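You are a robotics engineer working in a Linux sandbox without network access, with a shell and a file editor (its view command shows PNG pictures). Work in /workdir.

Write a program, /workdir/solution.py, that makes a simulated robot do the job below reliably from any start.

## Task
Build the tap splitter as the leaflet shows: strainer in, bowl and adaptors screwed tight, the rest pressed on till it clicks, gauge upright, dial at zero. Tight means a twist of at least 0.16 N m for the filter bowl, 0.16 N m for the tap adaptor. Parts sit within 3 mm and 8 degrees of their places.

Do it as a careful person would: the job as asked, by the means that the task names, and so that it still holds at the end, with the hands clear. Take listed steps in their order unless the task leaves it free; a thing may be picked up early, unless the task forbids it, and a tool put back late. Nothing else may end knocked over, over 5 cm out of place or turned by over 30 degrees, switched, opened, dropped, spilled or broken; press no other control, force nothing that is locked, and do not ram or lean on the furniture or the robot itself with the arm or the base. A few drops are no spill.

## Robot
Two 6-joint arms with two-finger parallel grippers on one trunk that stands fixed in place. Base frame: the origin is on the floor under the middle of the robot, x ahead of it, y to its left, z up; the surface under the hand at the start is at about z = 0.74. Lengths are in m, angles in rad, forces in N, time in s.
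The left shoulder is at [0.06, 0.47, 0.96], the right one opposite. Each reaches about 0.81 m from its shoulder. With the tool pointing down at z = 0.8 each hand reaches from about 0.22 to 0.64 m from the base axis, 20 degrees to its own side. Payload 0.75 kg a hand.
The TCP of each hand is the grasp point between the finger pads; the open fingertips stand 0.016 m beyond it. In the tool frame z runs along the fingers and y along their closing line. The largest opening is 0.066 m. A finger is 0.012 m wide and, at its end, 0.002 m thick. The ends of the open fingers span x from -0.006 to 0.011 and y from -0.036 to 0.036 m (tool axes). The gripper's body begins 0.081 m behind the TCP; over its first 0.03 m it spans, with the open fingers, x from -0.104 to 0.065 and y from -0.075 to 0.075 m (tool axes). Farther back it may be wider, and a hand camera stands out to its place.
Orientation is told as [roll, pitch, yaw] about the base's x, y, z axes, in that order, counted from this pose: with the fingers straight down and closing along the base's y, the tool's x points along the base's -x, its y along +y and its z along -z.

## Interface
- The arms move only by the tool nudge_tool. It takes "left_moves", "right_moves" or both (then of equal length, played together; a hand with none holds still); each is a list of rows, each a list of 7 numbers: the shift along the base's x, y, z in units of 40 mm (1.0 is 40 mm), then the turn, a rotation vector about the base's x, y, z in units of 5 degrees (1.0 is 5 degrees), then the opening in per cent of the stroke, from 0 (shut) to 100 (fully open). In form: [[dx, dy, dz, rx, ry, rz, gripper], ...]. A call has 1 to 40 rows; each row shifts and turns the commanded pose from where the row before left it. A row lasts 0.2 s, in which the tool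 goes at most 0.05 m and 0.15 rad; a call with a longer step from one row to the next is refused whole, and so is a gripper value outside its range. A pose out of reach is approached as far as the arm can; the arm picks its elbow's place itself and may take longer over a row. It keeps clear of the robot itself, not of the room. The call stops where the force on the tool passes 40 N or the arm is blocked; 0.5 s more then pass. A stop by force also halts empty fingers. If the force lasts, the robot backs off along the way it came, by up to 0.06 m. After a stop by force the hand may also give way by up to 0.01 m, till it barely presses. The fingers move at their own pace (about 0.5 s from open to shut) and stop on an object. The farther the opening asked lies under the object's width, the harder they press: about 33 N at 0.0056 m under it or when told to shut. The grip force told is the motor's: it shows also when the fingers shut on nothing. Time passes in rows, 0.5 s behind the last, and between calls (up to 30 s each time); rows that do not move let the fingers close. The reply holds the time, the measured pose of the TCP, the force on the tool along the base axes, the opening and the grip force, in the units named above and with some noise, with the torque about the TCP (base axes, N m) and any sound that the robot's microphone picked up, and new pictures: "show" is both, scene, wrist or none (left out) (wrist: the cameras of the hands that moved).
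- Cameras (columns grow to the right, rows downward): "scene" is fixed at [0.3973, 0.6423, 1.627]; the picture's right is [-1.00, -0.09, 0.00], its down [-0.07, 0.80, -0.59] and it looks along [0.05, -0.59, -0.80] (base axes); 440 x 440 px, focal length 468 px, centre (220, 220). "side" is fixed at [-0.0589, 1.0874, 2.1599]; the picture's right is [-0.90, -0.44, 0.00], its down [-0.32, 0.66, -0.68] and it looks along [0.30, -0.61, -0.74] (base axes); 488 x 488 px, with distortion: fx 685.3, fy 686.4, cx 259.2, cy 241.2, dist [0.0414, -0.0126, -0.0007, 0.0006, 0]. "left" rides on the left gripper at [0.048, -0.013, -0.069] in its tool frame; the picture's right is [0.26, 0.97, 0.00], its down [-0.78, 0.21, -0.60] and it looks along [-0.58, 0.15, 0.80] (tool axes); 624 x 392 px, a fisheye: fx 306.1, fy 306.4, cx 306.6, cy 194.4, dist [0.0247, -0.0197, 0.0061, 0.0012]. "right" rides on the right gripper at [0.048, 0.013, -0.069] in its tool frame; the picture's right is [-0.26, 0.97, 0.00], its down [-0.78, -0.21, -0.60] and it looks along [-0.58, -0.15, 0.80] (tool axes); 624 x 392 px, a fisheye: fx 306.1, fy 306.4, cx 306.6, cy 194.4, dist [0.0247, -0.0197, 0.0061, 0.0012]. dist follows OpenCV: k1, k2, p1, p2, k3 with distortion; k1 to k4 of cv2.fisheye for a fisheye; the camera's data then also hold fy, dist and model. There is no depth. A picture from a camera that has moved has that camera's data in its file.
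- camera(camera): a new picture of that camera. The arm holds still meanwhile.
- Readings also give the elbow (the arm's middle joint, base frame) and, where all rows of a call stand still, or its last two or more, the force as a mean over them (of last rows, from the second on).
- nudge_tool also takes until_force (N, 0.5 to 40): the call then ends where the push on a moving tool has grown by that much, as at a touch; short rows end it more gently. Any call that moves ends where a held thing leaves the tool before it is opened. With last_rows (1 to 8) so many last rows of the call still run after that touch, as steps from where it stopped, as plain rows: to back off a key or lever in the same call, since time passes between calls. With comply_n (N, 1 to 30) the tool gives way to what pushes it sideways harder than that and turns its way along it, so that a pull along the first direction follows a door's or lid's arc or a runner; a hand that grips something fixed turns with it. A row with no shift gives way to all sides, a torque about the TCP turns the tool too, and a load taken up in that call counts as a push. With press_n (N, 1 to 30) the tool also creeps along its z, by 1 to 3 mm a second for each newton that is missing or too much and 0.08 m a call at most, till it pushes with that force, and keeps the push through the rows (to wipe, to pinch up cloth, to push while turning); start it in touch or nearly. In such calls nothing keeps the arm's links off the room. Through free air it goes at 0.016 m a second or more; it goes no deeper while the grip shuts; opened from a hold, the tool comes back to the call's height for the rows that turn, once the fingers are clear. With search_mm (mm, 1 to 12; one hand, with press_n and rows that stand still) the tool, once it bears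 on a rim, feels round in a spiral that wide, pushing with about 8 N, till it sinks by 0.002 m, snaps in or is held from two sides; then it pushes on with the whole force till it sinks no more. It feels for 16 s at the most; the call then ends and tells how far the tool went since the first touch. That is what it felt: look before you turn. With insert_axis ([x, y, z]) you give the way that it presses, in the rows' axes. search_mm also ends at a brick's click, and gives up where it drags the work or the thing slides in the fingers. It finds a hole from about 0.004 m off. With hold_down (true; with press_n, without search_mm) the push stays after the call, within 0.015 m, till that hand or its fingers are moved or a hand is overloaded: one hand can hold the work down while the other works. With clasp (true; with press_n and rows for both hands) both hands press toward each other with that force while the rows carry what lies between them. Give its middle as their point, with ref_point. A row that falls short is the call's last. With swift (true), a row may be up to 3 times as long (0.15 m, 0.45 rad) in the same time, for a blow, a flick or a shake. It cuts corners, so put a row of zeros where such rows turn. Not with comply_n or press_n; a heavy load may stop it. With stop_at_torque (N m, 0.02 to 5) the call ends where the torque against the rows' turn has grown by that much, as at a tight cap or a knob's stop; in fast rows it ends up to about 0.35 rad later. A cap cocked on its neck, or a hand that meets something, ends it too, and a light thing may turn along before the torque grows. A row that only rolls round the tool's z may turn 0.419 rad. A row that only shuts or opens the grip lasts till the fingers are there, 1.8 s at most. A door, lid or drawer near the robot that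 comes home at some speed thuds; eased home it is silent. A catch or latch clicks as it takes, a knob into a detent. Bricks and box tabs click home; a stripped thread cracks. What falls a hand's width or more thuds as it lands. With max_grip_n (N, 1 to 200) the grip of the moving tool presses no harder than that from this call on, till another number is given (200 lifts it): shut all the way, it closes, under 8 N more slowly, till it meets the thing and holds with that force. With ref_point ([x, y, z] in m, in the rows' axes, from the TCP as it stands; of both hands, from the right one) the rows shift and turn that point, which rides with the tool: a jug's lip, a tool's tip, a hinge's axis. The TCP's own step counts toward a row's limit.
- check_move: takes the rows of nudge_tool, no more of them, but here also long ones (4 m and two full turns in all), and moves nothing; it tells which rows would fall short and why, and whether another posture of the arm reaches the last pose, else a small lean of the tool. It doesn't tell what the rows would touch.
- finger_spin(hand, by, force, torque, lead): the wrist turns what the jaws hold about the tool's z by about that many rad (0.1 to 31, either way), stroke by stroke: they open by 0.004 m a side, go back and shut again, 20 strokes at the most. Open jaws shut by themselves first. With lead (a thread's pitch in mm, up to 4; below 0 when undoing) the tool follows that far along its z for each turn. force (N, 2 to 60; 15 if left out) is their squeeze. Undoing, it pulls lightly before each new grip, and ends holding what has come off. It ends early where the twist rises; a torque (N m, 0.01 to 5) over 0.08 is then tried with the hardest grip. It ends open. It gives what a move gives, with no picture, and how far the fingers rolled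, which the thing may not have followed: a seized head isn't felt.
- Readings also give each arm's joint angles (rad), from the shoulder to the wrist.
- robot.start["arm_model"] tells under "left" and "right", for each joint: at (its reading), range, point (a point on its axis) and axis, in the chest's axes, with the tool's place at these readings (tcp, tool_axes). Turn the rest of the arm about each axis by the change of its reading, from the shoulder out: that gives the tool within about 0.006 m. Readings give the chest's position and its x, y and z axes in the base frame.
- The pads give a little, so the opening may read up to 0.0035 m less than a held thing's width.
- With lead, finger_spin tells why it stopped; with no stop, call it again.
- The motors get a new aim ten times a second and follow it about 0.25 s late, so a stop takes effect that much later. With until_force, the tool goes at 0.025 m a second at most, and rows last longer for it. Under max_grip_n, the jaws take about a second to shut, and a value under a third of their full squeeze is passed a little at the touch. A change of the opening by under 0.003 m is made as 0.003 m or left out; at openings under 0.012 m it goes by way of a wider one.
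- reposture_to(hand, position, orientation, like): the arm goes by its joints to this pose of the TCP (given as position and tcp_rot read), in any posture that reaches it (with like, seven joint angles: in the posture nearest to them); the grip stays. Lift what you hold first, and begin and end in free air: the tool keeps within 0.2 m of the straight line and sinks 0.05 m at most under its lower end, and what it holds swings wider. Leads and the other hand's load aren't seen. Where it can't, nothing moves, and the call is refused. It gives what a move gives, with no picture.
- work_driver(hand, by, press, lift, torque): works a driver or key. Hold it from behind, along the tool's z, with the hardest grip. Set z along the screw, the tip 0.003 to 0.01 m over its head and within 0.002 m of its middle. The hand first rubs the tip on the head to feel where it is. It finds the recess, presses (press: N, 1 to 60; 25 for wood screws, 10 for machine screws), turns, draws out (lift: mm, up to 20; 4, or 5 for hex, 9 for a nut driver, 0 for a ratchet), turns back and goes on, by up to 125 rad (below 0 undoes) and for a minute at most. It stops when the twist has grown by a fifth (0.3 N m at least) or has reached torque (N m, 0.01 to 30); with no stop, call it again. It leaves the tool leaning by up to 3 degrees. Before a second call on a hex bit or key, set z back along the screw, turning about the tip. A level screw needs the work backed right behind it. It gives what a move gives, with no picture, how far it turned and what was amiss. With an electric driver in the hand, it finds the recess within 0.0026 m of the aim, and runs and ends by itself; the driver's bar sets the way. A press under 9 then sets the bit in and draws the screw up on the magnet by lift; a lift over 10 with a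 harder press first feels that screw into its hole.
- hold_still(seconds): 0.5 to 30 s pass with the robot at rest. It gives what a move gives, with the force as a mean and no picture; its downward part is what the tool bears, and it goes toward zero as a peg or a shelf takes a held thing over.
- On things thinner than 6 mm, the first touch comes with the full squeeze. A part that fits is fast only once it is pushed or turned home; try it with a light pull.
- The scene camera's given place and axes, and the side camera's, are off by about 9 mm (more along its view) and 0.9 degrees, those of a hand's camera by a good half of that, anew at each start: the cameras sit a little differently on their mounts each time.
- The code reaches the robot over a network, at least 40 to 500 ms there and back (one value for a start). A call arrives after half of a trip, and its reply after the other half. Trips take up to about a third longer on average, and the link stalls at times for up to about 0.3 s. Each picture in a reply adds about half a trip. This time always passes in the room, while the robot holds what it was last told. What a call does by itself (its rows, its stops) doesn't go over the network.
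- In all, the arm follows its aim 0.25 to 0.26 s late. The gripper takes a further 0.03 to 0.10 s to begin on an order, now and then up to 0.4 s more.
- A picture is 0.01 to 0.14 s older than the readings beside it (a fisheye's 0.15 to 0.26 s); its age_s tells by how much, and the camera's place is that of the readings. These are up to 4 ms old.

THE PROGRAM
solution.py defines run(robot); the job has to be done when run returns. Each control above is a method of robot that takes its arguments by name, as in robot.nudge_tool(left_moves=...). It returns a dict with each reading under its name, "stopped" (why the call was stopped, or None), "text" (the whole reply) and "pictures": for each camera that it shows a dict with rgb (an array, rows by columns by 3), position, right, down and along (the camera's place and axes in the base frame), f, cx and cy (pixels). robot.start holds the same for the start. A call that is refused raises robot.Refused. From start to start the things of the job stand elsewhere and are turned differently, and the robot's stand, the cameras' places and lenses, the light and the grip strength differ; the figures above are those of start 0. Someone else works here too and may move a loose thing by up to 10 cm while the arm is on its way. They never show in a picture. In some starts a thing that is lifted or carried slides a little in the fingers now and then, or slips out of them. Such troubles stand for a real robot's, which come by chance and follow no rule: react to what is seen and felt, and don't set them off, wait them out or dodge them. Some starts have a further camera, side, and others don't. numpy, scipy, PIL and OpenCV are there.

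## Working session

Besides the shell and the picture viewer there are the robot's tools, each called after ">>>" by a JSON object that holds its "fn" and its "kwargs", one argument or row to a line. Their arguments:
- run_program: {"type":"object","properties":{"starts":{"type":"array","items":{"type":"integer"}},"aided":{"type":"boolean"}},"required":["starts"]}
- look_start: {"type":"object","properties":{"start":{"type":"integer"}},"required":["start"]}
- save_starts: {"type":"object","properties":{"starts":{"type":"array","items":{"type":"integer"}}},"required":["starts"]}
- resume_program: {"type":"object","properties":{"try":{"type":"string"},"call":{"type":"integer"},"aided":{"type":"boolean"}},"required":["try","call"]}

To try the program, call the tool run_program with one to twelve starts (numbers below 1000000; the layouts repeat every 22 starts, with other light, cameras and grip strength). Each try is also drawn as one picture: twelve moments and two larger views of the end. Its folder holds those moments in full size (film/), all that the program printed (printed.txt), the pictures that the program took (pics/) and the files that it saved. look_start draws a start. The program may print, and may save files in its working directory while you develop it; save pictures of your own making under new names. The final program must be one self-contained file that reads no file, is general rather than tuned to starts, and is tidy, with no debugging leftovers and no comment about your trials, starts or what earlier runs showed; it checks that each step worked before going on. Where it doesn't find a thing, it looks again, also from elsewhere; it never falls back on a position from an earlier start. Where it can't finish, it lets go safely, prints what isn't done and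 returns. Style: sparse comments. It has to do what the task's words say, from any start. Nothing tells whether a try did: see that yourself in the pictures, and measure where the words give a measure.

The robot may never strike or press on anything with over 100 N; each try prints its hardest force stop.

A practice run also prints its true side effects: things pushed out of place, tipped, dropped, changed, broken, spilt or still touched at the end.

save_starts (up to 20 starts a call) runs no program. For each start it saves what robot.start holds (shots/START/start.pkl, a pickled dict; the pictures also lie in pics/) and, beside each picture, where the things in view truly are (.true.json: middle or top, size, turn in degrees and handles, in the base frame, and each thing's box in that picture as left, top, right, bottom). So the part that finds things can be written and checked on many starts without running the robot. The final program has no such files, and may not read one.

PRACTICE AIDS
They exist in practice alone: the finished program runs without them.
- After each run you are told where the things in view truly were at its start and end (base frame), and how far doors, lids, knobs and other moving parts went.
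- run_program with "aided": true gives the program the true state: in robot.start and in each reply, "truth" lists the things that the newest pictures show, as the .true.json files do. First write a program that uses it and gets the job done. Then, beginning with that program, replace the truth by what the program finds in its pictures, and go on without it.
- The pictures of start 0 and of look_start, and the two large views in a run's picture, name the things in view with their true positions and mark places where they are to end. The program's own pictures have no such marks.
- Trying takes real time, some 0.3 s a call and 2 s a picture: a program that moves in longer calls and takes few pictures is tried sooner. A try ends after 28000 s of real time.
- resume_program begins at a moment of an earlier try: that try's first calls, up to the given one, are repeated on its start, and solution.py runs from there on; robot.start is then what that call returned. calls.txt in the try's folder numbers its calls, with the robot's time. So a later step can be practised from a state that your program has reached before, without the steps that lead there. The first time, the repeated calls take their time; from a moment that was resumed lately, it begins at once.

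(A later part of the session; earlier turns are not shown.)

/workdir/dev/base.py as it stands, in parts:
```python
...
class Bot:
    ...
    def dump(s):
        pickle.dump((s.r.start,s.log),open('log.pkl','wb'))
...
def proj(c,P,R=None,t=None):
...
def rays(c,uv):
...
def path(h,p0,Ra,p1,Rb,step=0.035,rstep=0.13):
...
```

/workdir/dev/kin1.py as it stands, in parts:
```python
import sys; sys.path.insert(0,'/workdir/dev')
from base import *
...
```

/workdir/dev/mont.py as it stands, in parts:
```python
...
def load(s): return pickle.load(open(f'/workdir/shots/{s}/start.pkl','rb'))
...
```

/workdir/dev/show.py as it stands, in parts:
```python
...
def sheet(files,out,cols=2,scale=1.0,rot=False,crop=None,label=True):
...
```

View /workdir/view/v.png

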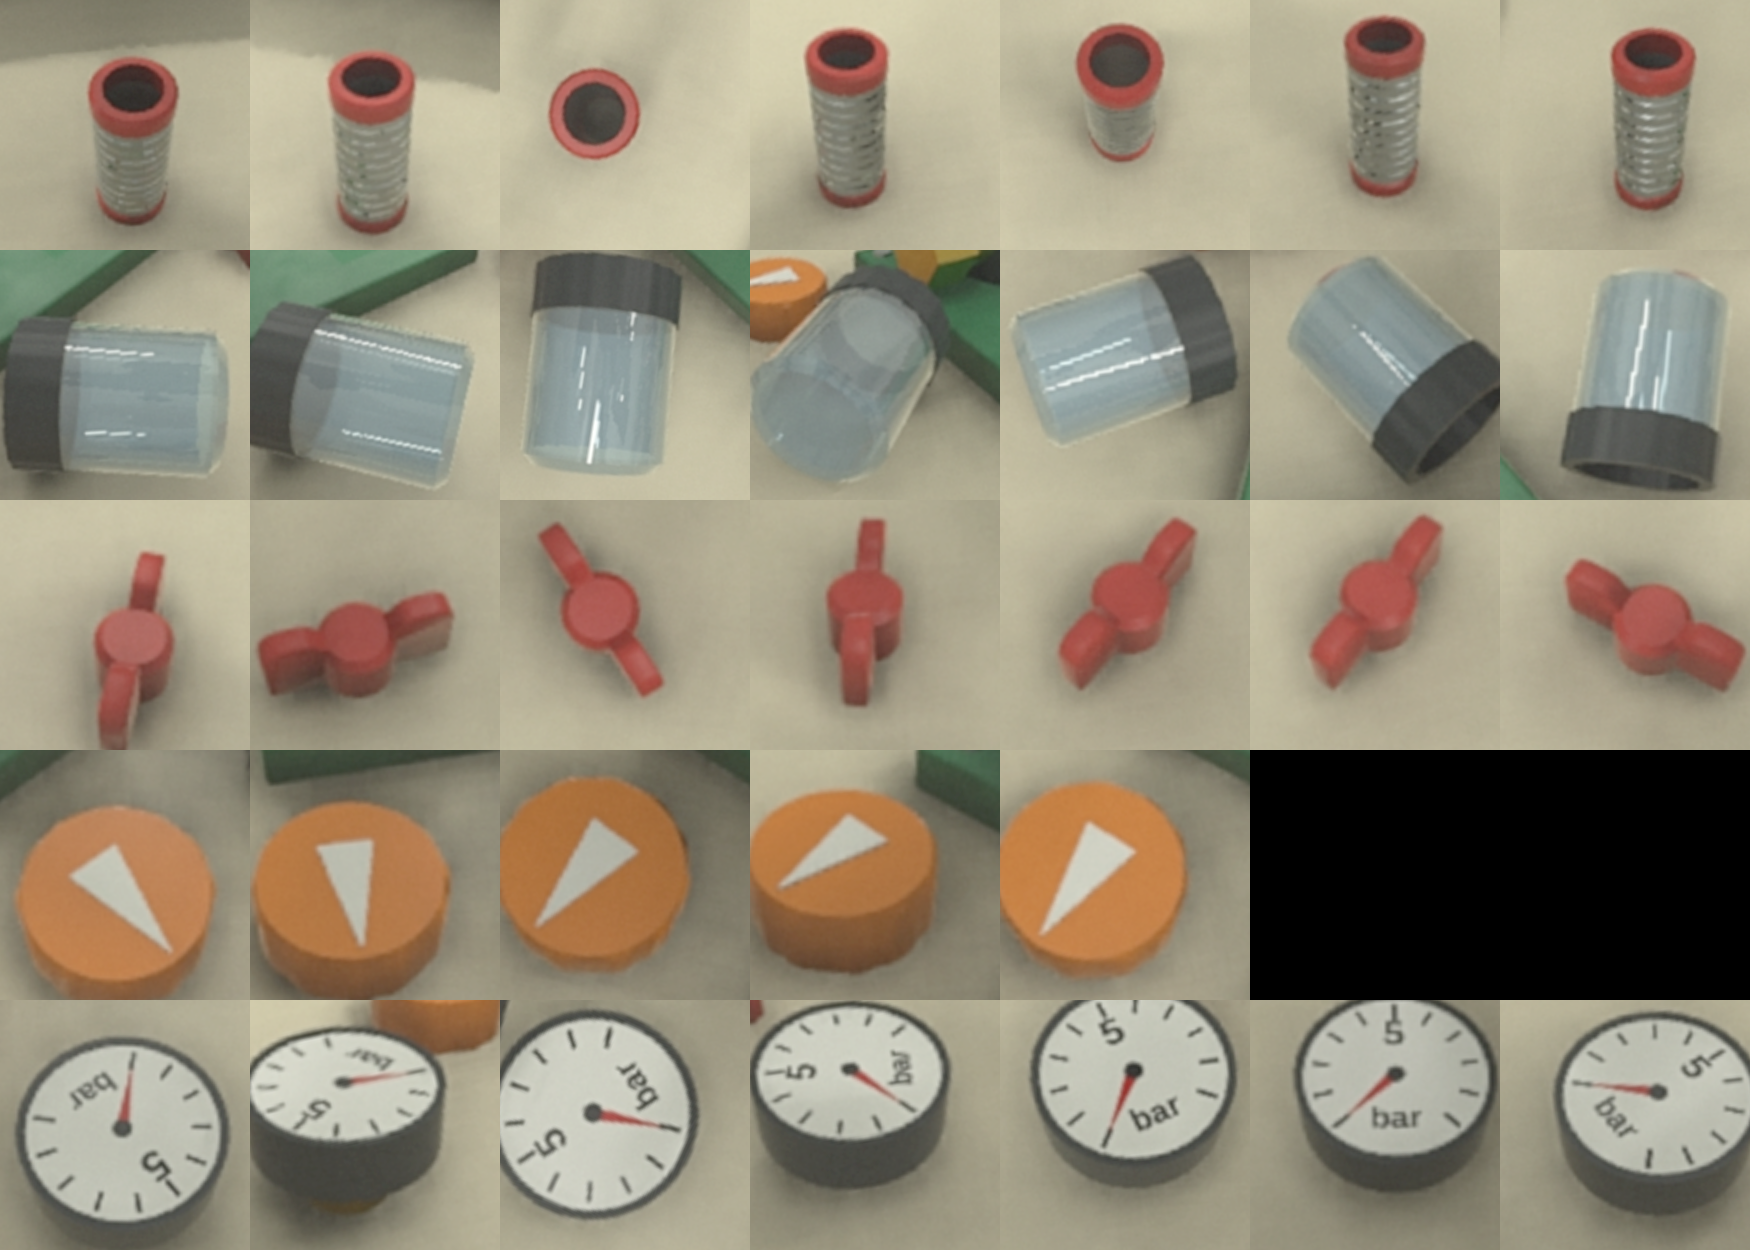

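View /workdir/view/v2.png

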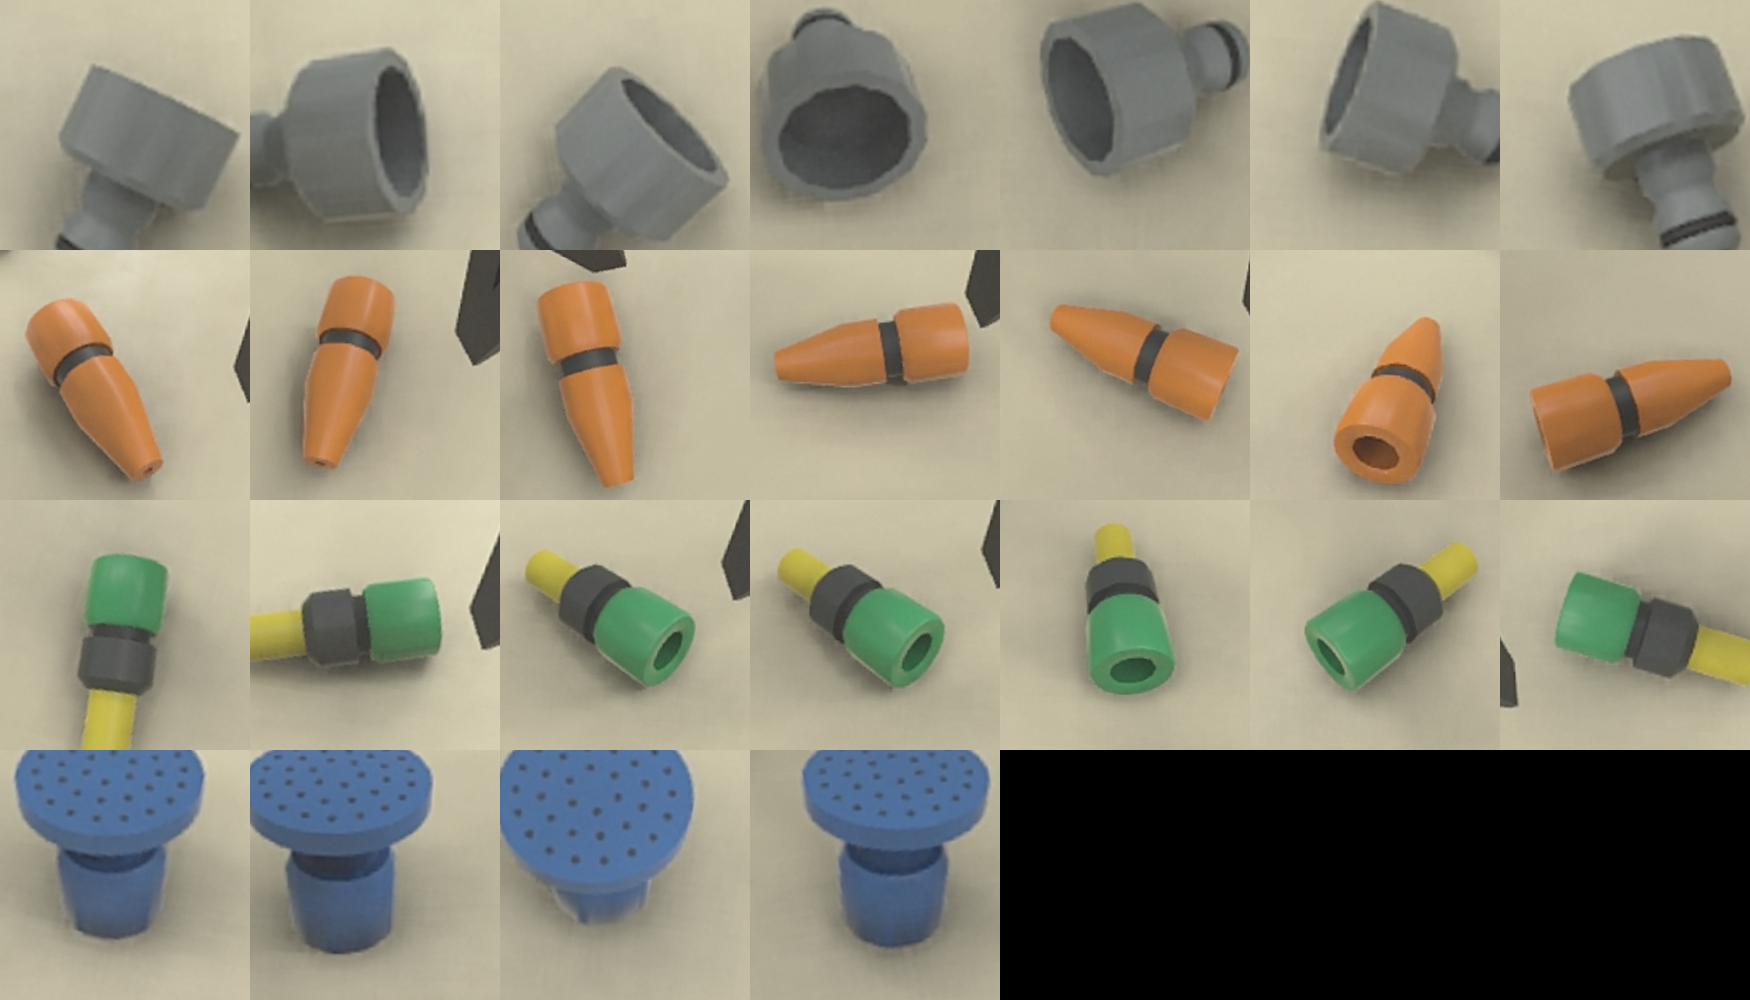

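```bash
cd /workdir; mkdir -p src; cat > src/a_head.py <<'E'
"""Builds the tap splitter: models of its parts are fitted to the hand cameras' pictures."""
import itertools

import cv2
import numpy as np
from scipy import ndimage
from scipy.spatial.transform import Rotation

MM, DEG = 0.001, np.pi / 180
TABLE = 0.74
X, Y, Z = np.eye(3)
norm = np.linalg.norm


# ---------------------------------------------------------------- poses

def unit(v):
    return v / np.maximum(norm(v, axis=-1, keepdims=True), 1e-12)


def wrap(a, period=2 * np.pi):
    return (a + period / 2) % period - period / 2


def rot(v):
    angle = np.sqrt(v[0] ** 2 + v[1] ** 2 + v[2] ** 2) + 1e-30
    k = np.array([[0, -v[2], v[1]], [v[2], 0, -v[0]], [-v[1], v[0], 0]]) / angle
    return np.eye(3) + np.sin(angle) * k + (1 - np.cos(angle)) * k @ k


def rotvec(r):
    return Rotation.from_matrix(r).as_rotvec()


def swing(a, b):
    """The shortest rotation vector that turns direction a into b."""
    axis = np.cross(a, b)
    return unit(axis) * np.arctan2(norm(axis), np.dot(a, b))


def angle(a, b):
    return np.arctan2(norm(np.cross(a, b)), np.dot(a, b))


def heading(v):
    return np.arctan2(v[1], v[0])


def level(a):
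    return np.array([np.cos(a), np.sin(a), 0.0])


def pose(p=(0, 0, 0), r=np.eye(3)):
    t = np.eye(4)
    t[:3, :3], t[:3, 3] = r, p
    return t


def inv(t):
    return pose(-t[:3, :3].T @ t[:3, 3], t[:3, :3].T)


def apply(t, points):
    return np.asarray(points) @ t[:3, :3].T + t[:3, 3]


def moved(t, step):
    """Pose t shifted by step[:3] and turned about its own origin by step[3:], in the outer axes."""
    return pose(t[:3, 3] + step[:3], rot(step[3:]) @ t[:3, :3])


def shifted(t, shift):
    return pose(t[:3, 3] + shift, t[:3, :3])


def between(a, b):
    return np.r_[b[:3, 3] - a[:3, 3], rotvec(b[:3, :3] @ a[:3, :3].T)]

E
cat > src/b_shape.py <<'E'

# ---------------------------------------------------------------- solid models (mm in, m out)

NOTHING, TOP, GREEN, BRASS, BLACK, SLATE, GREY, WHITE, RED, ORANGE, BLUE, LIME, YELLOW, GLASS, MESH, FINGER = range(16)


class Shape:
    """A union of cone frusta and convex prisms, with the lines on it that can show as edges."""

    def __init__(self, spacing=1.5):
        self.spacing = spacing
        self.cones, self.prisms, self.lines = [], [], []

    def count(self, length):
        return int(length / self.spacing + 0.37) + 1

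    def line(self, a, b):
        a, b = np.array(a, float), np.array(b, float)
        n = self.count(norm(b - a))
        self.lines.append(np.c_[(a + np.outer((np.arange(n) + 0.5) / n, b - a)) * MM, np.tile(unit(b - a), (n, 1))])

    def lathe(self, profile, at=(0, 0, 0), axis=Z):
        """Rows of (height, radius[, colour from here on])."""
        at, frame = np.array(at, float), rot(swing(Z, axis)) if axis[2] > -0.99 else np.diag([1.0, -1, -1])
        colour, slope = None, None
        for a, b in zip(profile, list(profile[1:]) + [None]):
            before, colour = (colour, slope), a[2] if len(a) > 2 else colour
            slope = np.arctan2(b[1] - a[1], b[0] - a[0]) if b else None
            if b and b[0] - a[0] > 0.01:
                self.cones.append([*(at + a[0] * axis) * MM, *axis, (b[0] - a[0]) * MM, a[1] * MM, b[1] * MM, colour])
            if slope is None or before[0] != colour or abs(slope - before[1]) > 25 * DEG:
                turn = np.linspace(0, 2 * np.pi, max(8, self.count(2 * np.pi * a[1])), endpoint=False)
                ring = np.c_[np.cos(turn), np.sin(turn), 0 * turn] @ frame.T
                self.lines.append(np.c_[(at + a[0] * axis + a[1] * ring) * MM, np.cross(axis, ring)])
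        return self

    def disc(self, radius, colour, at, axis=Z):
        return self.lathe([(0, radius, colour), (0.05, radius)], at, axis)

    def prism(self, foot, head, colour, edges=True):
        foot, head = np.array(foot, float), np.array(head, float)
        middle, planes = np.r_[foot, head].mean(0), []
        sides = np.stack([foot, np.roll(foot, -1, 0), np.roll(head, -1, 0), head], 1)
        for face in [foot, head, *sides]:
            centre = face.mean(0)
            normal = unit(np.cross(face - centre, np.roll(face, -1, 0) - centre).sum(0))
            normal *= np.sign(normal @ (centre - middle))
            planes.append([*normal, normal @ centre * MM])
        self.prisms.append((planes + planes[:1] * (10 - len(planes)), np.r_[foot, head] * MM, colour))
        for a, b, c, d in sides if edges else []:
            self.line(d, c)
            if norm(d - a) > 1:
                self.line(a, b)
                self.line(a, d)
        return self

    def slab(self, outline, low, high, colour):
        return self.prism([(x, y, low) for x, y in outline], [(x, y, high) for x, y in outline], colour)

    def box(self, x, y, half_x, half_y, low, high, colour, corner=0):
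        quarter = [(half_x, half_y - corner), (half_x - corner, half_y)] if corner else [(half_x, half_y)]
        half = quarter + [(-a, b) for a, b in quarter[::-1]]
        return self.slab([(x + s * a, y + s * b) for s in (1, -1) for a, b in half], low, high, colour)

    def done(self):
        cones = self.cones = np.array(self.cones).reshape(-1, 10)
        self.lines = np.concatenate(self.lines) if self.lines else np.zeros((0, 6))
        self.planes = np.array([p[0] for p in self.prisms]).reshape(-1, 10, 4)
        self.colours = np.array(list(cones[:, 9]) + [p[2] for p in self.prisms], int)
        self.centres = np.array(list(cones[:, :3] + cones[:, 3:6] * cones[:, 6:7] / 2)
                                + [p[1].mean(0) for p in self.prisms])
        self.radii = np.r_[np.hypot(cones[:, 6] / 2, cones[:, 7:9].max(1)),
                           [norm(p[1] - p[1].mean(0), axis=1).max() for p in self.prisms]]
        counts = [self.count(h / MM) if h > 0.9 * MM else 0 for h in cones[:, 6]]
        self.limbs = np.array([(i, (k + 0.5) / n, side) for i, n in enumerate(counts)
                               for k in range(n) for side in (-1, 1)]).reshape(-1, 3)
        return self

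    def outline(self, eye):
        """Points and tangents of the fixed lines and of the cones' limbs as seen from eye."""
        c = self.cones[self.limbs[:, 0].astype(int)]
        axis, slope, along = c[:, 3:6], (c[:, 8] - c[:, 7]) / c[:, 6], self.limbs[:, 1] * c[:, 6]
        height = ((eye - c[:, :3]) * axis).sum(1)
        out = eye - c[:, :3] - height[:, None] * axis
        cos = np.clip((c[:, 7] + slope * height) / (norm(out, axis=1) + 1e-9), -1, 1)
        radial = cos[:, None] * unit(out) + (self.limbs[:, 2] * np.sqrt(1 - cos ** 2))[:, None] * np.cross(axis, unit(out))
        points = c[:, :3] + along[:, None] * axis + (c[:, 7] + slope * along)[:, None] * radial
        points[abs(cos) == 1] = eye
        return np.r_[self.lines[:, :3], points], np.r_[self.lines[:, 3:], unit(axis + slope[:, None] * radial)]

    def cast(self, eye, rays):
        """Distance and colour of the first hit of each ray."""
        offset = self.centres - eye
        ray, solid = np.nonzero((offset ** 2).sum(1) - (rays @ offset.T) ** 2 < self.radii ** 2)
        hits, round_ = np.full(len(ray), np.inf), solid < len(self.cones)
        with np.errstate(divide='ignore', invalid='ignore'):
            c, d = self.cones[solid[round_]], rays[ray[round_]]
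            e, slope = eye - c[:, :3], (c[:, 8] - c[:, 7]) / c[:, 6]
            ez, dz = (e * c[:, 3:6]).sum(1), (d * c[:, 3:6]).sum(1) + 1e-12
            near, far = np.sort([-ez / dz, (c[:, 6] - ez) / dz], 0)
            r = c[:, 7] + slope * ez
            qa, qb = 1 - dz ** 2 * (1 + slope ** 2), (e * d).sum(1) - ez * dz - r * slope * dz
            qc = (e * e).sum(1) - ez ** 2 - r ** 2
            wall = (-qb - np.sqrt(qb ** 2 - qa * qc)) / qa
            hits[round_] = np.where((qa * near + 2 * qb) * near + qc <= 0, near,
                                    np.where((wall >= near) & (wall <= far), wall, np.inf))
            planes = self.planes[solid[~round_] - len(self.cones)]
            facing = np.einsum('nfk,nk->nf', planes[..., :3], rays[ray[~round_]]) + 1e-12
            t = (planes[..., 3] - planes[..., :3] @ eye) / facing
            near, far = np.where(facing < 0, t, -np.inf).max(1), np.where(facing > 0, t, np.inf).min(1)
            hits[~round_] = np.where(near <= far, near, np.inf)
        order = np.flatnonzero((hits > 0) & (hits < np.inf))
        order = order[np.argsort(-hits[order])]
        depth, colour = np.full(len(rays), np.inf), np.zeros(len(rays), int)
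        depth[ray[order]], colour[ray[order]] = hits[order], self.colours[solid[order]]
        return depth, colour


def cast(scene, eye, rays):
    """Distance, colour and index of what each ray meets in a list of (shape, pose)."""
    depth, colour, index = np.full(len(rays), np.inf), np.zeros(len(rays), int), np.full(len(rays), -1)
    for i, (shape, at) in enumerate(scene):
        d, c = shape.cast(apply(inv(at), eye), rays @ at[:3, :3])
        nearer = d < depth
        depth[nearer], colour[nearer], index[nearer] = d[nearer], c[nearer], i
    return depth, colour, index

E
cat > dev/mfit.py <<'E'
import sys; sys.path.insert(0,'/workdir/dev')
import pickle
import base
exec(open('/workdir/src/a_head.py').read()+open('/workdir/src/b_shape.py').read())
np.set_printoptions(precision=2,suppress=True,linewidth=170)
def pj(c,Pc): return base.proj(c,Pc,np.eye(3),np.zeros(3))
def measure(c,T,shape,reach,occl=(),mask=None,strong_only=False):
    "T: object in camera. returns idx, uv, n, cand pos, cand weight"
    eye=inv(T)[:3,3]; P,tg=shape.outline(eye); Pc=apply(T,P); dist=norm(Pc,axis=1)
    uv=pj(c,Pc); t2=pj(c,Pc+1e-4*tg@T[:3,:3].T)-uv; L=norm(t2,axis=1); n=unit(t2)[:,::-1]*[1,-1]
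    H,W=c['rgb'].shape[:2]
    ok=(dist>0.02)&(Pc[:,2]>0.3*dist)&(uv[:,0]>4)&(uv[:,0]<W-5)&(uv[:,1]>4)&(uv[:,1]<H-5)&(L*dist/1e-4/c['f']>0.25)
    i=np.flatnonzero(ok); scene=[(shape,T)]+list(occl)
    d,_,_=cast(scene,np.zeros(3),unit(Pc[i])); i=i[d>dist[i]-0.0005]
    if mask is not None: i=i[mask[uv[i,1].round().astype(int),uv[i,0].round().astype(int)]>0]
    if len(i)<5: return None
    da,ca,ia=cast(scene,np.zeros(3),base.rays(c,uv[i]-1.5*n[i])); db,cb,ib=cast(scene,np.zeros(3),base.rays(c,uv[i]+1.5*n[i]))
    strong=ca!=cb; keep=(ia<=0)&(ib<=0)
    if strong_only: keep&=strong
    i,strong,ca,cb=i[keep],strong[keep],ca[keep],cb[keep]
    if len(i)<5: return None
    o=np.arange(-reach-1.5,reach+1.6,0.5); G=(uv[i,None]+o[None,:,None]*n[i,None]).astype(np.float32)
    if 'f32' not in c: c['f32']=cv2.GaussianBlur(c['rgb'].astype(np.float32),(0,0),0.5)
    tv=(n[i,None,::-1]*[1,-1]).astype(np.float32)
    pr=sum(cv2.remap(c['f32'],(G+s*tv)[...,0],(G+s*tv)[...,1],cv2.INTER_CUBIC,borderMode=cv2.BORDER_REPLICATE) for s in (-1,0,1))/3
    g=norm(pr[:,2:]-pr[:,:-2],axis=2); a,b,cc=g[:,:-2],g[:,1:-1],g[:,2:]
    pk=(b>a)&(b>=cc); pos=o[2:-2]+0.5*np.where(pk,0.5*(a-cc)/np.minimum(a-2*b+cc,-1e-6),0)
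    w=np.where(pk,b**2/(b**2+12**2),0)*np.where(strong,1,0.5)[:,None]*(b/b.max(1,keepdims=True).clip(1e-6))
    return dict(i=i,uv=uv[i],n=n[i],pos=pos,w=w,strong=strong,ca=ca,cb=cb,Pc=Pc[i])
def jac(c,m,dP):  # dP (N,3,K) camera-frame motion
    J=np.stack([((pj(c,m['Pc']+1e-6*e)-m['uv'])*m['n']).sum(1)/1e-6 for e in np.eye(3)],1)
    return np.einsum('nk,nkp->np',J,dP)
def twist(P,centre=0):
    D=P-centre; return np.concatenate([np.broadcast_to(np.eye(3),(len(P),3,3)),np.stack([np.cross(e,D) for e in np.eye(3)],-1)],-1)
def em(m,s,sig):
    r=m['w']*np.exp(-0.5*((m['pos']-s[:,None])/sig)**2); tot=r.sum(1)
    return (r*m['pos']).sum(1)/(tot+1e-9),tot/(tot+0.1)*np.where(m['strong'],1,0.4)
def overlay(c,m,scale=3,box=None,gam=0.7):
    im=(255*(c['rgb']/255.)**gam).astype(np.uint8)[:,:,::-1]; uv=m['uv']
    if box is None:
        mid=(uv.min(0)+uv.max(0))/2; h=(uv.max(0)-uv.min(0)).max()/2+6; box=(mid[0]-h,mid[1]-h,mid[0]+h,mid[1]+h); scale=scale/(2*h)
    M=np.array([[-scale,0,scale*box[2]],[0,-scale,scale*box[3]]])
    im=cv2.warpAffine(im,M,(int(round((box[2]-box[0])*scale)),int(round((box[3]-box[1])*scale))),flags=cv2.INTER_CUBIC)
    for p,s in zip(uv@M[:,:2].T+M[:,2],m['strong']): cv2.circle(im,tuple((p*16).round().astype(int)),14,(255,0,255) if s else (255,255,0),-1,cv2.LINE_AA,4)
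    return im
def bundle(build,par,views,sched,fixed=(),psig=2.0,vsig=(0.005,0.03),obj=None,strong_only=False):
    """views: dict with 'T' (object in camera), free per view with prior vsig; obj: shared 6-dof sigma"""
    keys=[k for k in par if k not in fixed]; p0=dict(par); K=len(keys)
    for c in views: c['dx']=np.zeros(6)
    for reach,sig in sched:
        sh=build(par); shp=[build({**par,k:par[k]+1e-4}) for k in keys]; M=[]
        for c in views:
            m=measure(c,c['T'],sh,reach,c.get('occl',()),c.get('mask'),strong_only); c['m']=m
            if m is None: continue
            T=c['T']; eye=inv(T)[:3,3]; P=sh.outline(eye)[0][m['i']]
            dP=np.stack([(s.outline(eye)[0][m['i']]-P)/1e-4 for s in shp]+[P*0],-1)[...,:K]
            dP=np.concatenate([dP,twist(P)],-1)
            J=jac(c,m,np.einsum('ij,njk->nik',T[:3,:3],dP)); M.append((c,m,np.c_[J,J[:,K:]]))
        n=K+6+6*len(M); x=np.zeros(n)
        for sg in np.geomspace(max(sig,reach/2),sig,8):
            pw=np.r_[np.full(K,1/psig**2),1/np.array(obj if obj is not None else [1e-7]*6)**2,np.tile(1/np.repeat(vsig,3)**2,len(M))]
            H=np.diag(pw); g=-pw*np.r_[[par[k]-p0[k] for k in keys],np.zeros(6),np.concatenate([c['dx'] for c,_,_ in M])]; E=[];W=[]
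            for v,(c,m,J) in enumerate(M):
                ix=np.r_[np.arange(K+6),K+6+6*v+np.arange(6)]; s=J@x[ix]; y,w=em(m,s,sg); W.append(w); E.append(y-s); w=w/sg**2/4
                H[np.ix_(ix,ix)]+=J.T@(J*w[:,None]); g[ix]+=J.T@(w*y)
            x=np.linalg.solve(H,g)
        for k,d in zip(keys,x): par[k]+=d
        for c in views: c['T']=c['T']@moved(np.eye(4),x[K:K+6])
        for v,(c,m,J) in enumerate(M):
            d=x[K+6+6*v:][:6]; c['T']=c['T']@moved(np.eye(4),d); c['dx']+=d
        E=np.concatenate(E);W=np.concatenate(W)
    print('rms',np.sqrt((W*E**2).sum()/W.sum()).round(3),'w',W.mean().round(2),len(W))
    sd=np.sqrt(np.diag(np.linalg.inv(H))); print(', '.join(f'{k}={par[k]:.2f}'+(f'(±{s:.1f})' if s>0.15 else '') for k,s in zip(keys,sd)))
    sh=build(par)
    for c in views: c['m']=measure(c,c['T'],sh,2,c.get('occl',()),c.get('mask'),strong_only)
def fmask(V,h):
    m=np.percentile(np.array([c['rgb'].max(2) for c in V if c['hand']==h]),70,axis=0)<75
    return (~cv2.dilate(m.astype(np.uint8),np.ones((9,9))).astype(bool)).astype(np.uint8)
E
cat > dev/fitboard.py <<'E'
from mfit import *
from show import sheet
V,fing,_=pickle.load(open('/workdir/dev/sfm2.pkl','rb'))
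def board(p):
    class P: pass
    P.__dict__; g=lambda k:p[k]
    s=Shape(2.5); t=g('t'); zp=g('zp'); yp=g('yp')
    s.box(0,0,g('hx'),g('hy'),0,t,GREEN)
    for a in (-1,1):
        for b in (-1,1): s.lathe([(t,g('sr'),GREY),(t+g('sh'),g('sr'))],(a*g('sx'),b*g('sy'),0))
    s.lathe([(g('n1'),g('rp'),BRASS),(g('n2'),g('rp'))],(0,yp,zp),X)
    for a,b in (('n0','n1'),('n2','n3')):
        hexa=[(yp+g('rh')*np.cos(k*np.pi/3),zp+g('rh')*np.sin(k*np.pi/3)) for k in range(6)]
        s.prism([(g(a),y,z) for y,z in hexa],[(g(b),y,z) for y,z in hexa],BRASS)
    s.lathe([(t,g('fr'),BLACK),(g('fz'),g('fr')),(g('fz'),g('fr2')),(g('fz2'),g('fr2')),(g('fz3'),g('fr3'))],(g('fx'),yp,0)); s.disc(g('fb'),BLACK,(g('fx'),yp,g('fz3')))
    s.box(g('tx'),g('ty'),g('thx'),g('thy'),t,g('tz'),SLATE,2)
    s.box(g('tx'),g('ky'),g('khx'),g('khy'),g('tz'),g('kz'),WHITE)
    for k in (-1,0,1):
        x=g('bx')+k*g('pitch')
        s.lathe([(g('oy'),g('rb'),BRASS),(yp,g('rb'))],(x,0,g('zb')),Y)
        s.lathe([(t,g('vr'),BRASS),(g('vz0'),g('vr')),(g('vz1'),g('vr1')),(g('vz2'),g('vr1')),(g('vz'),g('vr2'))],(x,g('vy'),0))
        s.box(x,g('vy'),g('shx'),g('shy'),g('vz'),g('sz'),BRASS)
        s.lathe([(t,g('or'),BRASS),(g('oz'),g('or')),(g('oz'),g('or2')),(g('oz2'),g('or2')),(g('oz3'),g('or3'))],(x,g('oy'),0)); s.disc(g('ob'),BRASS,(x,g('oy'),g('oz3')))
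    s.lathe([(zp,g('gr'),BRASS),(g('gz'),g('gr')),(g('gz'),g('gr2')),(g('gz2'),g('gr2'))],(g('gx'),yp,0))
    return s.done()
par=dict(t=12,zp=32,yp=40,hx=200,hy=90,sr=3.5,sh=1.2,sx=190,sy=80,n0=-196,n1=-178,n2=165,n3=183,rp=11,rh=17,fr=21,fz=48,fr2=18.5,fz2=56,fz3=58,fr3=17,fx=-148,fb=10.5,tx=-68,ty=40,ky=40,thx=36,thy=36,tz=52,khx=4.5,khy=2.5,kz=60,bx=80,pitch=70,oy=-60,rb=9,zb=32,vr=10,vz0=30,vz1=40,vr1=12,vz2=44,vz=47,vr2=9.5,vy=-10,shx=4.5,shy=2,sz=55,oz=48,or2=13,oz2=56,oz3=59,or3=11.5,ob=8.5,gr=8.5,gz=52,gr2=5,gz2=62,gx=115); par['or']=14
if __name__=='__main__':
    B=pose([0.52,0.0232,0.745],rot(Z*(-90+0.6)*DEG)); masks={h:fmask(V,h) for h in ('left','right')}
    for c in V: c['T']=inv(pose(c['t'],c['R']))@B; c['mask']=masks[c['hand']]
    bundle(board,par,V,[(8,1.5),(5,1)],fixed=[k for k in par if k!='t'],vsig=(1e-5,1e-5),obj=[.005]*3+[.02]*3)
    bundle(board,par,V,[(7,1.2),(5,1),(4,.8),(3,.7),(3,.6)],fixed=['gx0'],vsig=(2e-4,1e-3),obj=[.005]*3+[.02]*3)
    print(pose(V[0]['t'],V[0]['R'])@V[0]['T']*1000)
    pickle.dump((par,[c['T'] for c in V]),open('board.pkl','wb'))
    sheet([overlay(c,c['m'],2,(130,0,530,330)) for c in V if c['name'][:3] in ('109','040','155','204')],'/workdir/view/v.png',2)
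E
cd dev; time python3 fitboard.py
```

```text
rms 0.871 w 0.44 83365
t=11.14
rms 0.392 w 0.52 85577
t=13.79, zp=31.86, yp=45.66, hx=199.77, hy=89.50, sr=3.68, sh=2.18, sx=190.32, sy=79.95, n0=-197.60, n1=-179.47, n2=166.18, n3=184.22, rp=12.01, rh=17.08, fr=21.96, fz=50.64, fr2=22.02, fz2=50.50, fz3=60.90, fr3=16.58, fx=-148.45, fb=10.22, tx=-68.18, ty=40.54, ky=40.82, thx=35.69, thy=35.46, tz=52.23, khx=4.40, khy=2.03, kz=63.73, bx=80.04, pitch=70.10, oy=-59.79, rb=7.40, zb=35.01, vr=12.74, vz0=28.65(±1.6), vz1=40.37(±1.5), vr1=13.16, vz2=40.91, vz=47.32, vr2=10.11, vy=-4.66, shx=4.26, shy=2.35, sz=56.87, oz=49.18, or2=12.64, oz2=60.48, oz3=61.36, or3=8.84, ob=8.84, gr=11.76, gz=46.09, gr2=10.61, gz2=57.71, gx=114.54, or=14.84
[[   9.79  999.93   -6.64  517.97]
 [-999.95    9.79    1.02   23.  ]
 [   1.09    6.63  999.98  743.35]
 [   0.      0.      0.   1000.  ]]Traceback (most recent call last):
  File "/workdir/dev/fitboard.py", line 34, in <module>
    sheet([overlay(c,c['m'],2,(130,0,530,330)) for c in V if c['name'][:3] in ('109','040','155','204')],'/workdir/view/v.png',2)
           ~~~~~~~^^^^^^^^^^^^^^^^^^^^^^^^^^^^
  File "/workdir/dev/mfit.py", line 43, in overlay
    im=cv2.warpAffine(im,M,(int(round((box[2]-box[0])*scale)),int(round((box[3]-box[1])*scale))),flags=cv2.INTER_CUBIC)
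cv2.error: OpenCV(4.12.0) /io/opencv/modules/imgproc/src/imgwarp.cpp:2729: error: (-215:Assertion failed) (M0.type() == CV_32F || M0.type() == CV_64F) && M0.rows == 2 && M0.cols == 3 in function 'warpAffine'


real	0m18.804s
user	0m31.221s
sys	0m0.311s
```

View /workdir/view/v.png

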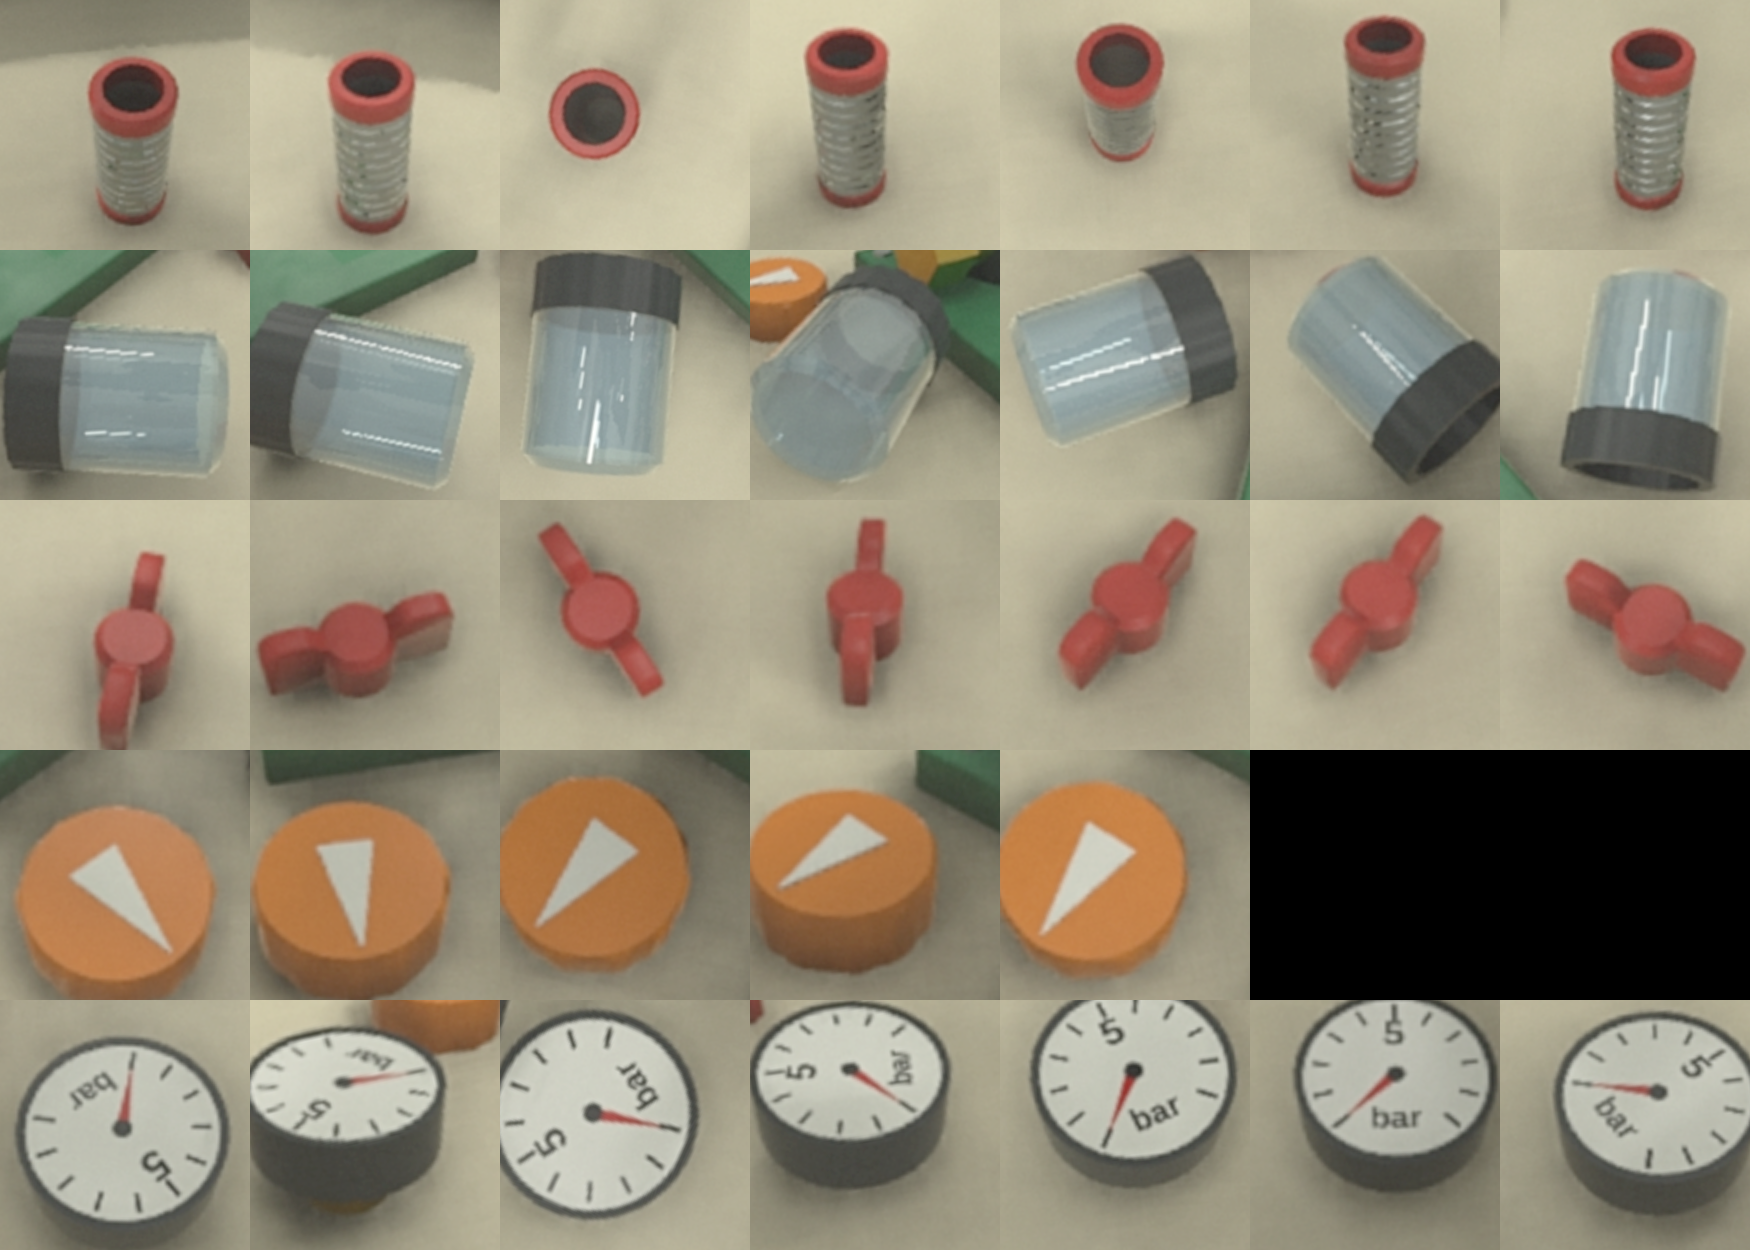

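```bash
cd /workdir/dev; sed -i 's/\[0,-scale,scale\*box\[3\]\]\])/[0,-scale,scale*box[3]]],float)/' mfit.py
cat >> mfit.py <<'E'
def zoom(c,P,fov=0.07,n=300,gam=0.6,dots=True):
    T=c['T']; eye=inv(T)[:3,3]; P=np.array(P,float)*MM
    z=unit(P-eye); x=unit(np.cross(z,Z)); y=np.cross(z,x); g=np.linspace(-fov/2,fov/2,n); Q=P+g[None,:,None]*x+g[:,None,None]*y
    uv=pj(c,apply(T,Q)).astype(np.float32); im=cv2.remap(c['rgb'],uv[...,0],uv[...,1],cv2.INTER_CUBIC)
    im=(255*(im/255.)**gam).astype(np.uint8)[:,:,::-1].copy()
    if dots and c.get('m') is not None:
        D=apply(inv(T),c['m']['Pc'])-eye; D=D/(D@z)[:,None]*norm(P-eye)
        for p,s in zip((np.c_[D@x,D@y]/fov+.5)*(n-1),c['m']['strong']):
            if abs(p).max()<2000: cv2.circle(im,tuple((p*16).round().astype(int)),14,(255,0,255) if s else (255,255,0),-1,cv2.LINE_AA,4)
    return im
def bestviews(V,P,k):
    P=np.array(P,float)*MM; out=[]
    for c in V:
        Pc=apply(c['T'],P+np.array([[0,0,0],[.012,0,.012],[-.012,0,-.012],[0,.012,0],[0,-.012,.012]])); uv=pj(c,Pc)
        if (uv>5).all() and (uv<[618,386]).all() and (c.get('mask') is None or all(c['mask'][int(v),int(u)] for u,v in uv)):
            e=unit(inv(c['T'])[:3,3]-P); out.append((norm(Pc[0])*(1+1.0*e[2]),len(out),c))
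    return [c for _,_,c in sorted(out)[:k]]
E
cat > vb.py <<'E'
from fitboard import *
par,Ts=pickle.load(open('board.pkl','rb')); masks={h:fmask(V,h) for h in ('left','right')}; sh=board(par)
for c,T in zip(V,Ts): c['T']=T; c['mask']=masks[c['hand']]; c['m']=measure(c,T,sh,2,(),c['mask'])
ims=[]
for P in ([-148,45,45],[115,45,50],[150,-5,42],[80,-60,45]):
    ims+=[zoom(c,P,0.07,360) for c in bestviews(V,P,4)]
sheet(ims,'/workdir/view/v.png',4)
E
python3 vb.py && echo ok
```

```text
ok
```

View /workdir/view/v.png

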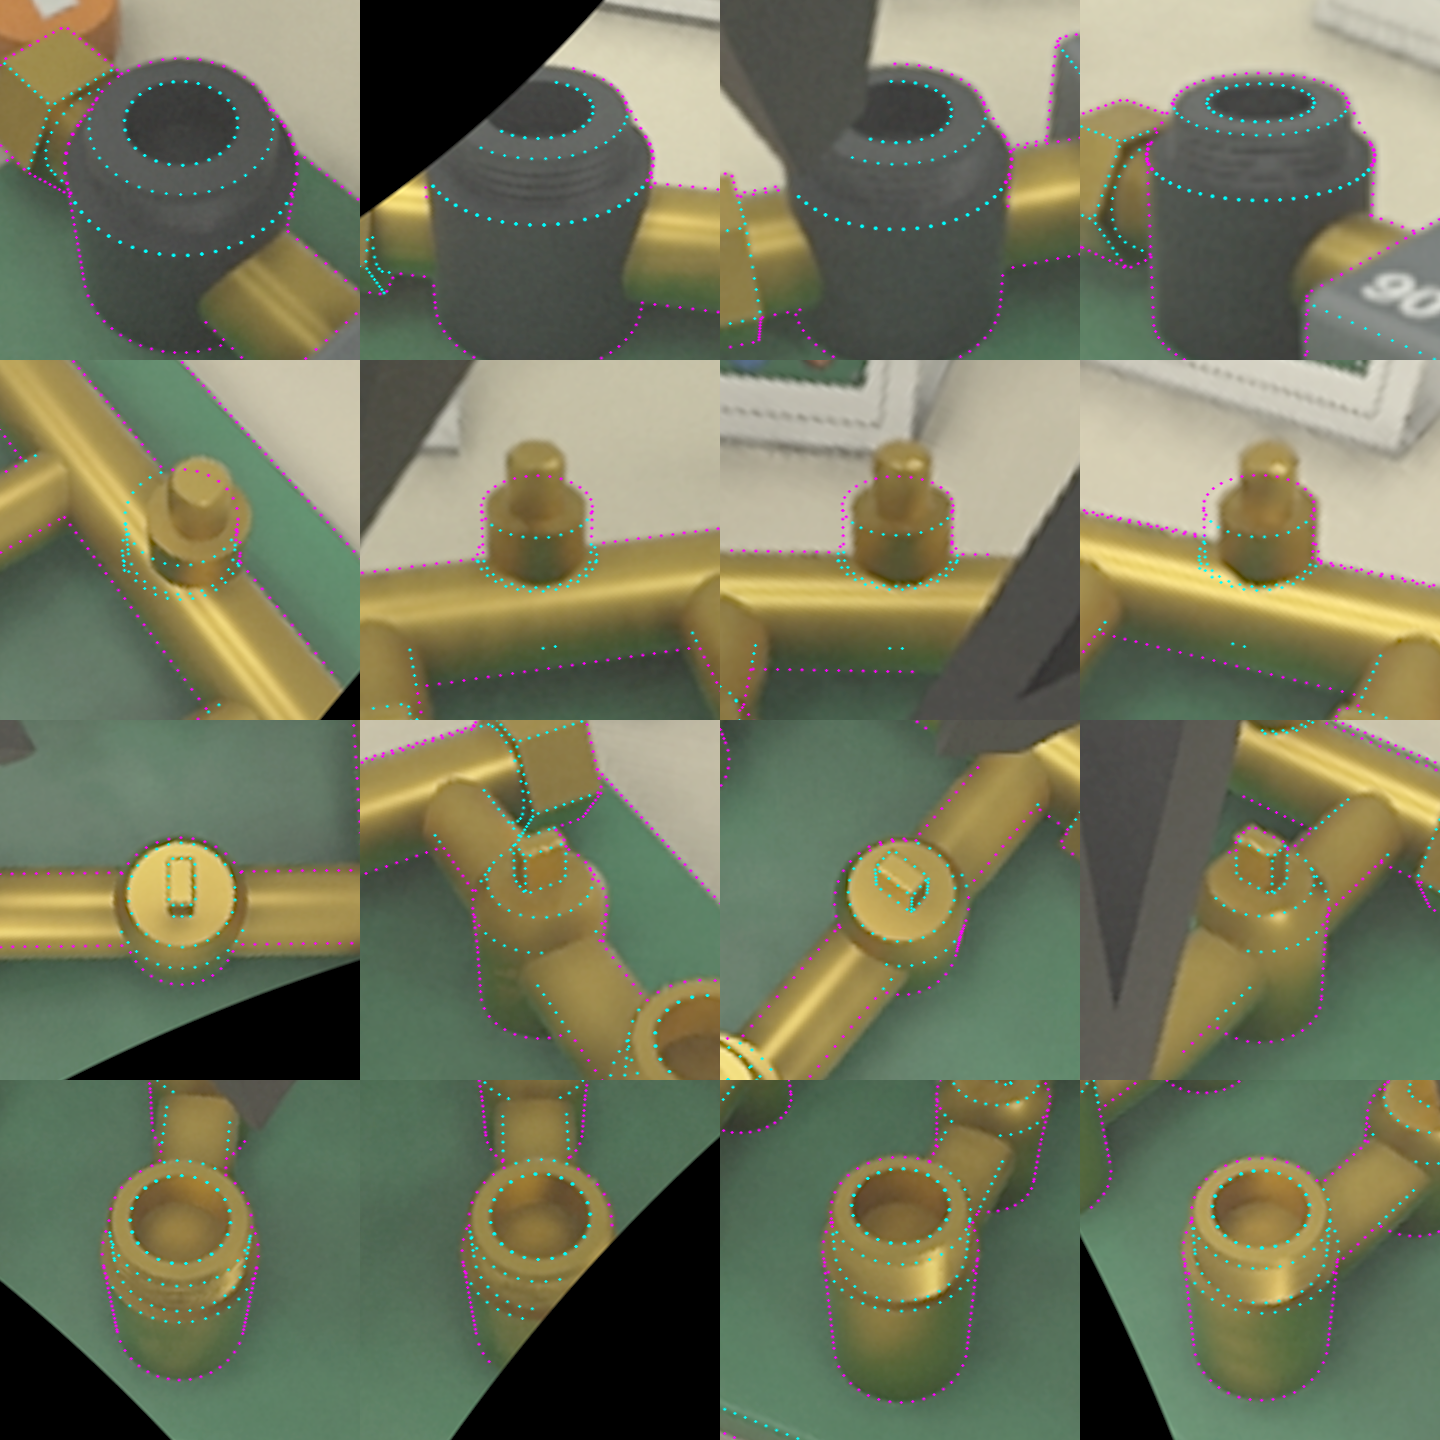

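```bash
cd /workdir/dev; python3 - <<'E'
s=open('fitboard.py').read()
s=s.replace("s.lathe([(zp,g('gr'),BRASS),(g('gz'),g('gr')),(g('gz'),g('gr2')),(g('gz2'),g('gr2'))],(g('gx'),yp,0))","s.lathe([(zp,g('gr'),BRASS),(g('gz'),g('gr'))],(g('gx'),yp,0)); s.lathe([(g('gz'),g('gr2'),BRASS),(g('gz2'),g('gr2'))],(g('gx'),g('gy'),0))")
s=s.replace("(g('fz'),g('fr')),(g('fz'),g('fr2')),(g('fz2'),g('fr2')),(g('fz3'),g('fr3'))]","(g('fz'),g('fr')),(g('fz'),g('fr2')),(g('fz3'),g('fr3'))]")
s=s.replace("(g('oz'),g('or2')),(g('oz2'),g('or2')),(g('oz3'),g('or3'))]","(g('oz'),g('or2')),(g('oz3'),g('or3'))]")
s=s.replace("(g('vz0'),g('vr')),(g('vz1'),g('vr1')),(g('vz2'),g('vr1')),","(g('vz1'),g('vr1')),")
s=s.replace("if __name__","""par=dict(t=13.8,zp=32,yp=45.6,hx=199.8,hy=89.5,sr=3.7,sh=2.1,sx=190.3,sy=80,n0=-197.6,n1=-179.5,n2=166.2,n3=184.2,rp=12,rh=17,fr=22,fz=50.6,fr2=18,fz3=61,fr3=17,fx=-148.4,fb=10.2,tx=-68.2,ty=40.5,ky=40.8,thx=35.7,thy=35.5,tz=52.2,khx=4.4,khy=2.2,kz=63.7,bx=80,pitch=70.1,oy=-59.8,rb=9,zb=32,vr=12.7,vz1=41,vr1=13.2,vz=47.3,vr2=10.1,vy=-4.7,shx=4.3,shy=2.3,sz=57,oz=49.2,or2=13,oz3=61.3,or3=12.3,ob=8.8,gr=10,gz=55,gr2=5.5,gz2=67,gx=115,gy=45.6); par['or']=14.8
if __name__""")
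s=s.replace("B=pose([0.52,0.0232,0.745],rot(Z*(-90+0.6)*DEG))","B=pose([0.51797,0.023,0.74335],Rotation.from_matrix(np.array([[9.79,999.93,-6.64],[-999.95,9.79,1.02],[1.09,6.63,999.98]])/1000).as_matrix())")
s=s.replace("    bundle(board,par,V,[(8,1.5),(5,1)],fixed=[k for k in par if k!='t'],vsig=(1e-5,1e-5),obj=[.005]*3+[.02]*3)\n","").replace("[(7,1.2),(5,1),(4,.8),(3,.7),(3,.6)]","[(3,.8),(3,.7),(3,.6),(2,.5),(2,.5)]")
open('fitboard.py','w').write(s)
E
python3 fitboard.py && sed -i 's/for P in .*/for P in ([-148,45,50],[115,45,55],[-68,41,58]):/; s/0.07,360/0.055,300/; s/bestviews(V,P,4)/bestviews(V,P,5)/; s/v.png.,4/v.png'"'"',5/' vb.py && python3 vb.py && echo ok
```

```text
rms 0.346 w 0.52 81028
t=13.79, zp=31.98, yp=45.56, hx=199.78, hy=89.56, sr=3.71, sh=2.16, sx=190.31, sy=80.00, n0=-197.60, n1=-179.46, n2=166.19, n3=184.24, rp=12.02, rh=17.07, fr=21.93, fz=50.92, fr2=18.07, fz3=60.99, fr3=16.71, fx=-148.42, fb=10.21, tx=-68.17, ty=40.39, ky=40.58, thx=35.68, thy=35.52, tz=52.36, khx=4.37, khy=2.17, kz=63.88, bx=80.04, pitch=70.10, oy=-59.88, rb=9.33, zb=32.21, vr=12.66, vz1=40.90, vr1=13.16, vz=47.39, vr2=10.08, vy=-4.76, shx=4.26, shy=2.36, sz=56.93, oz=49.96, or2=14.83, oz3=61.38, or3=12.01, ob=8.84, gr=11.93, gz=55.30, gr2=5.67, gz2=66.40, gx=115.08, gy=49.35, or=14.82
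[[   9.67  999.94   -5.48  518.03]
 [-999.95    9.68    1.38   22.96]
 [   1.44    5.46  999.98  743.25]
 [   0.      0.      0.   1000.  ]]
ok
```

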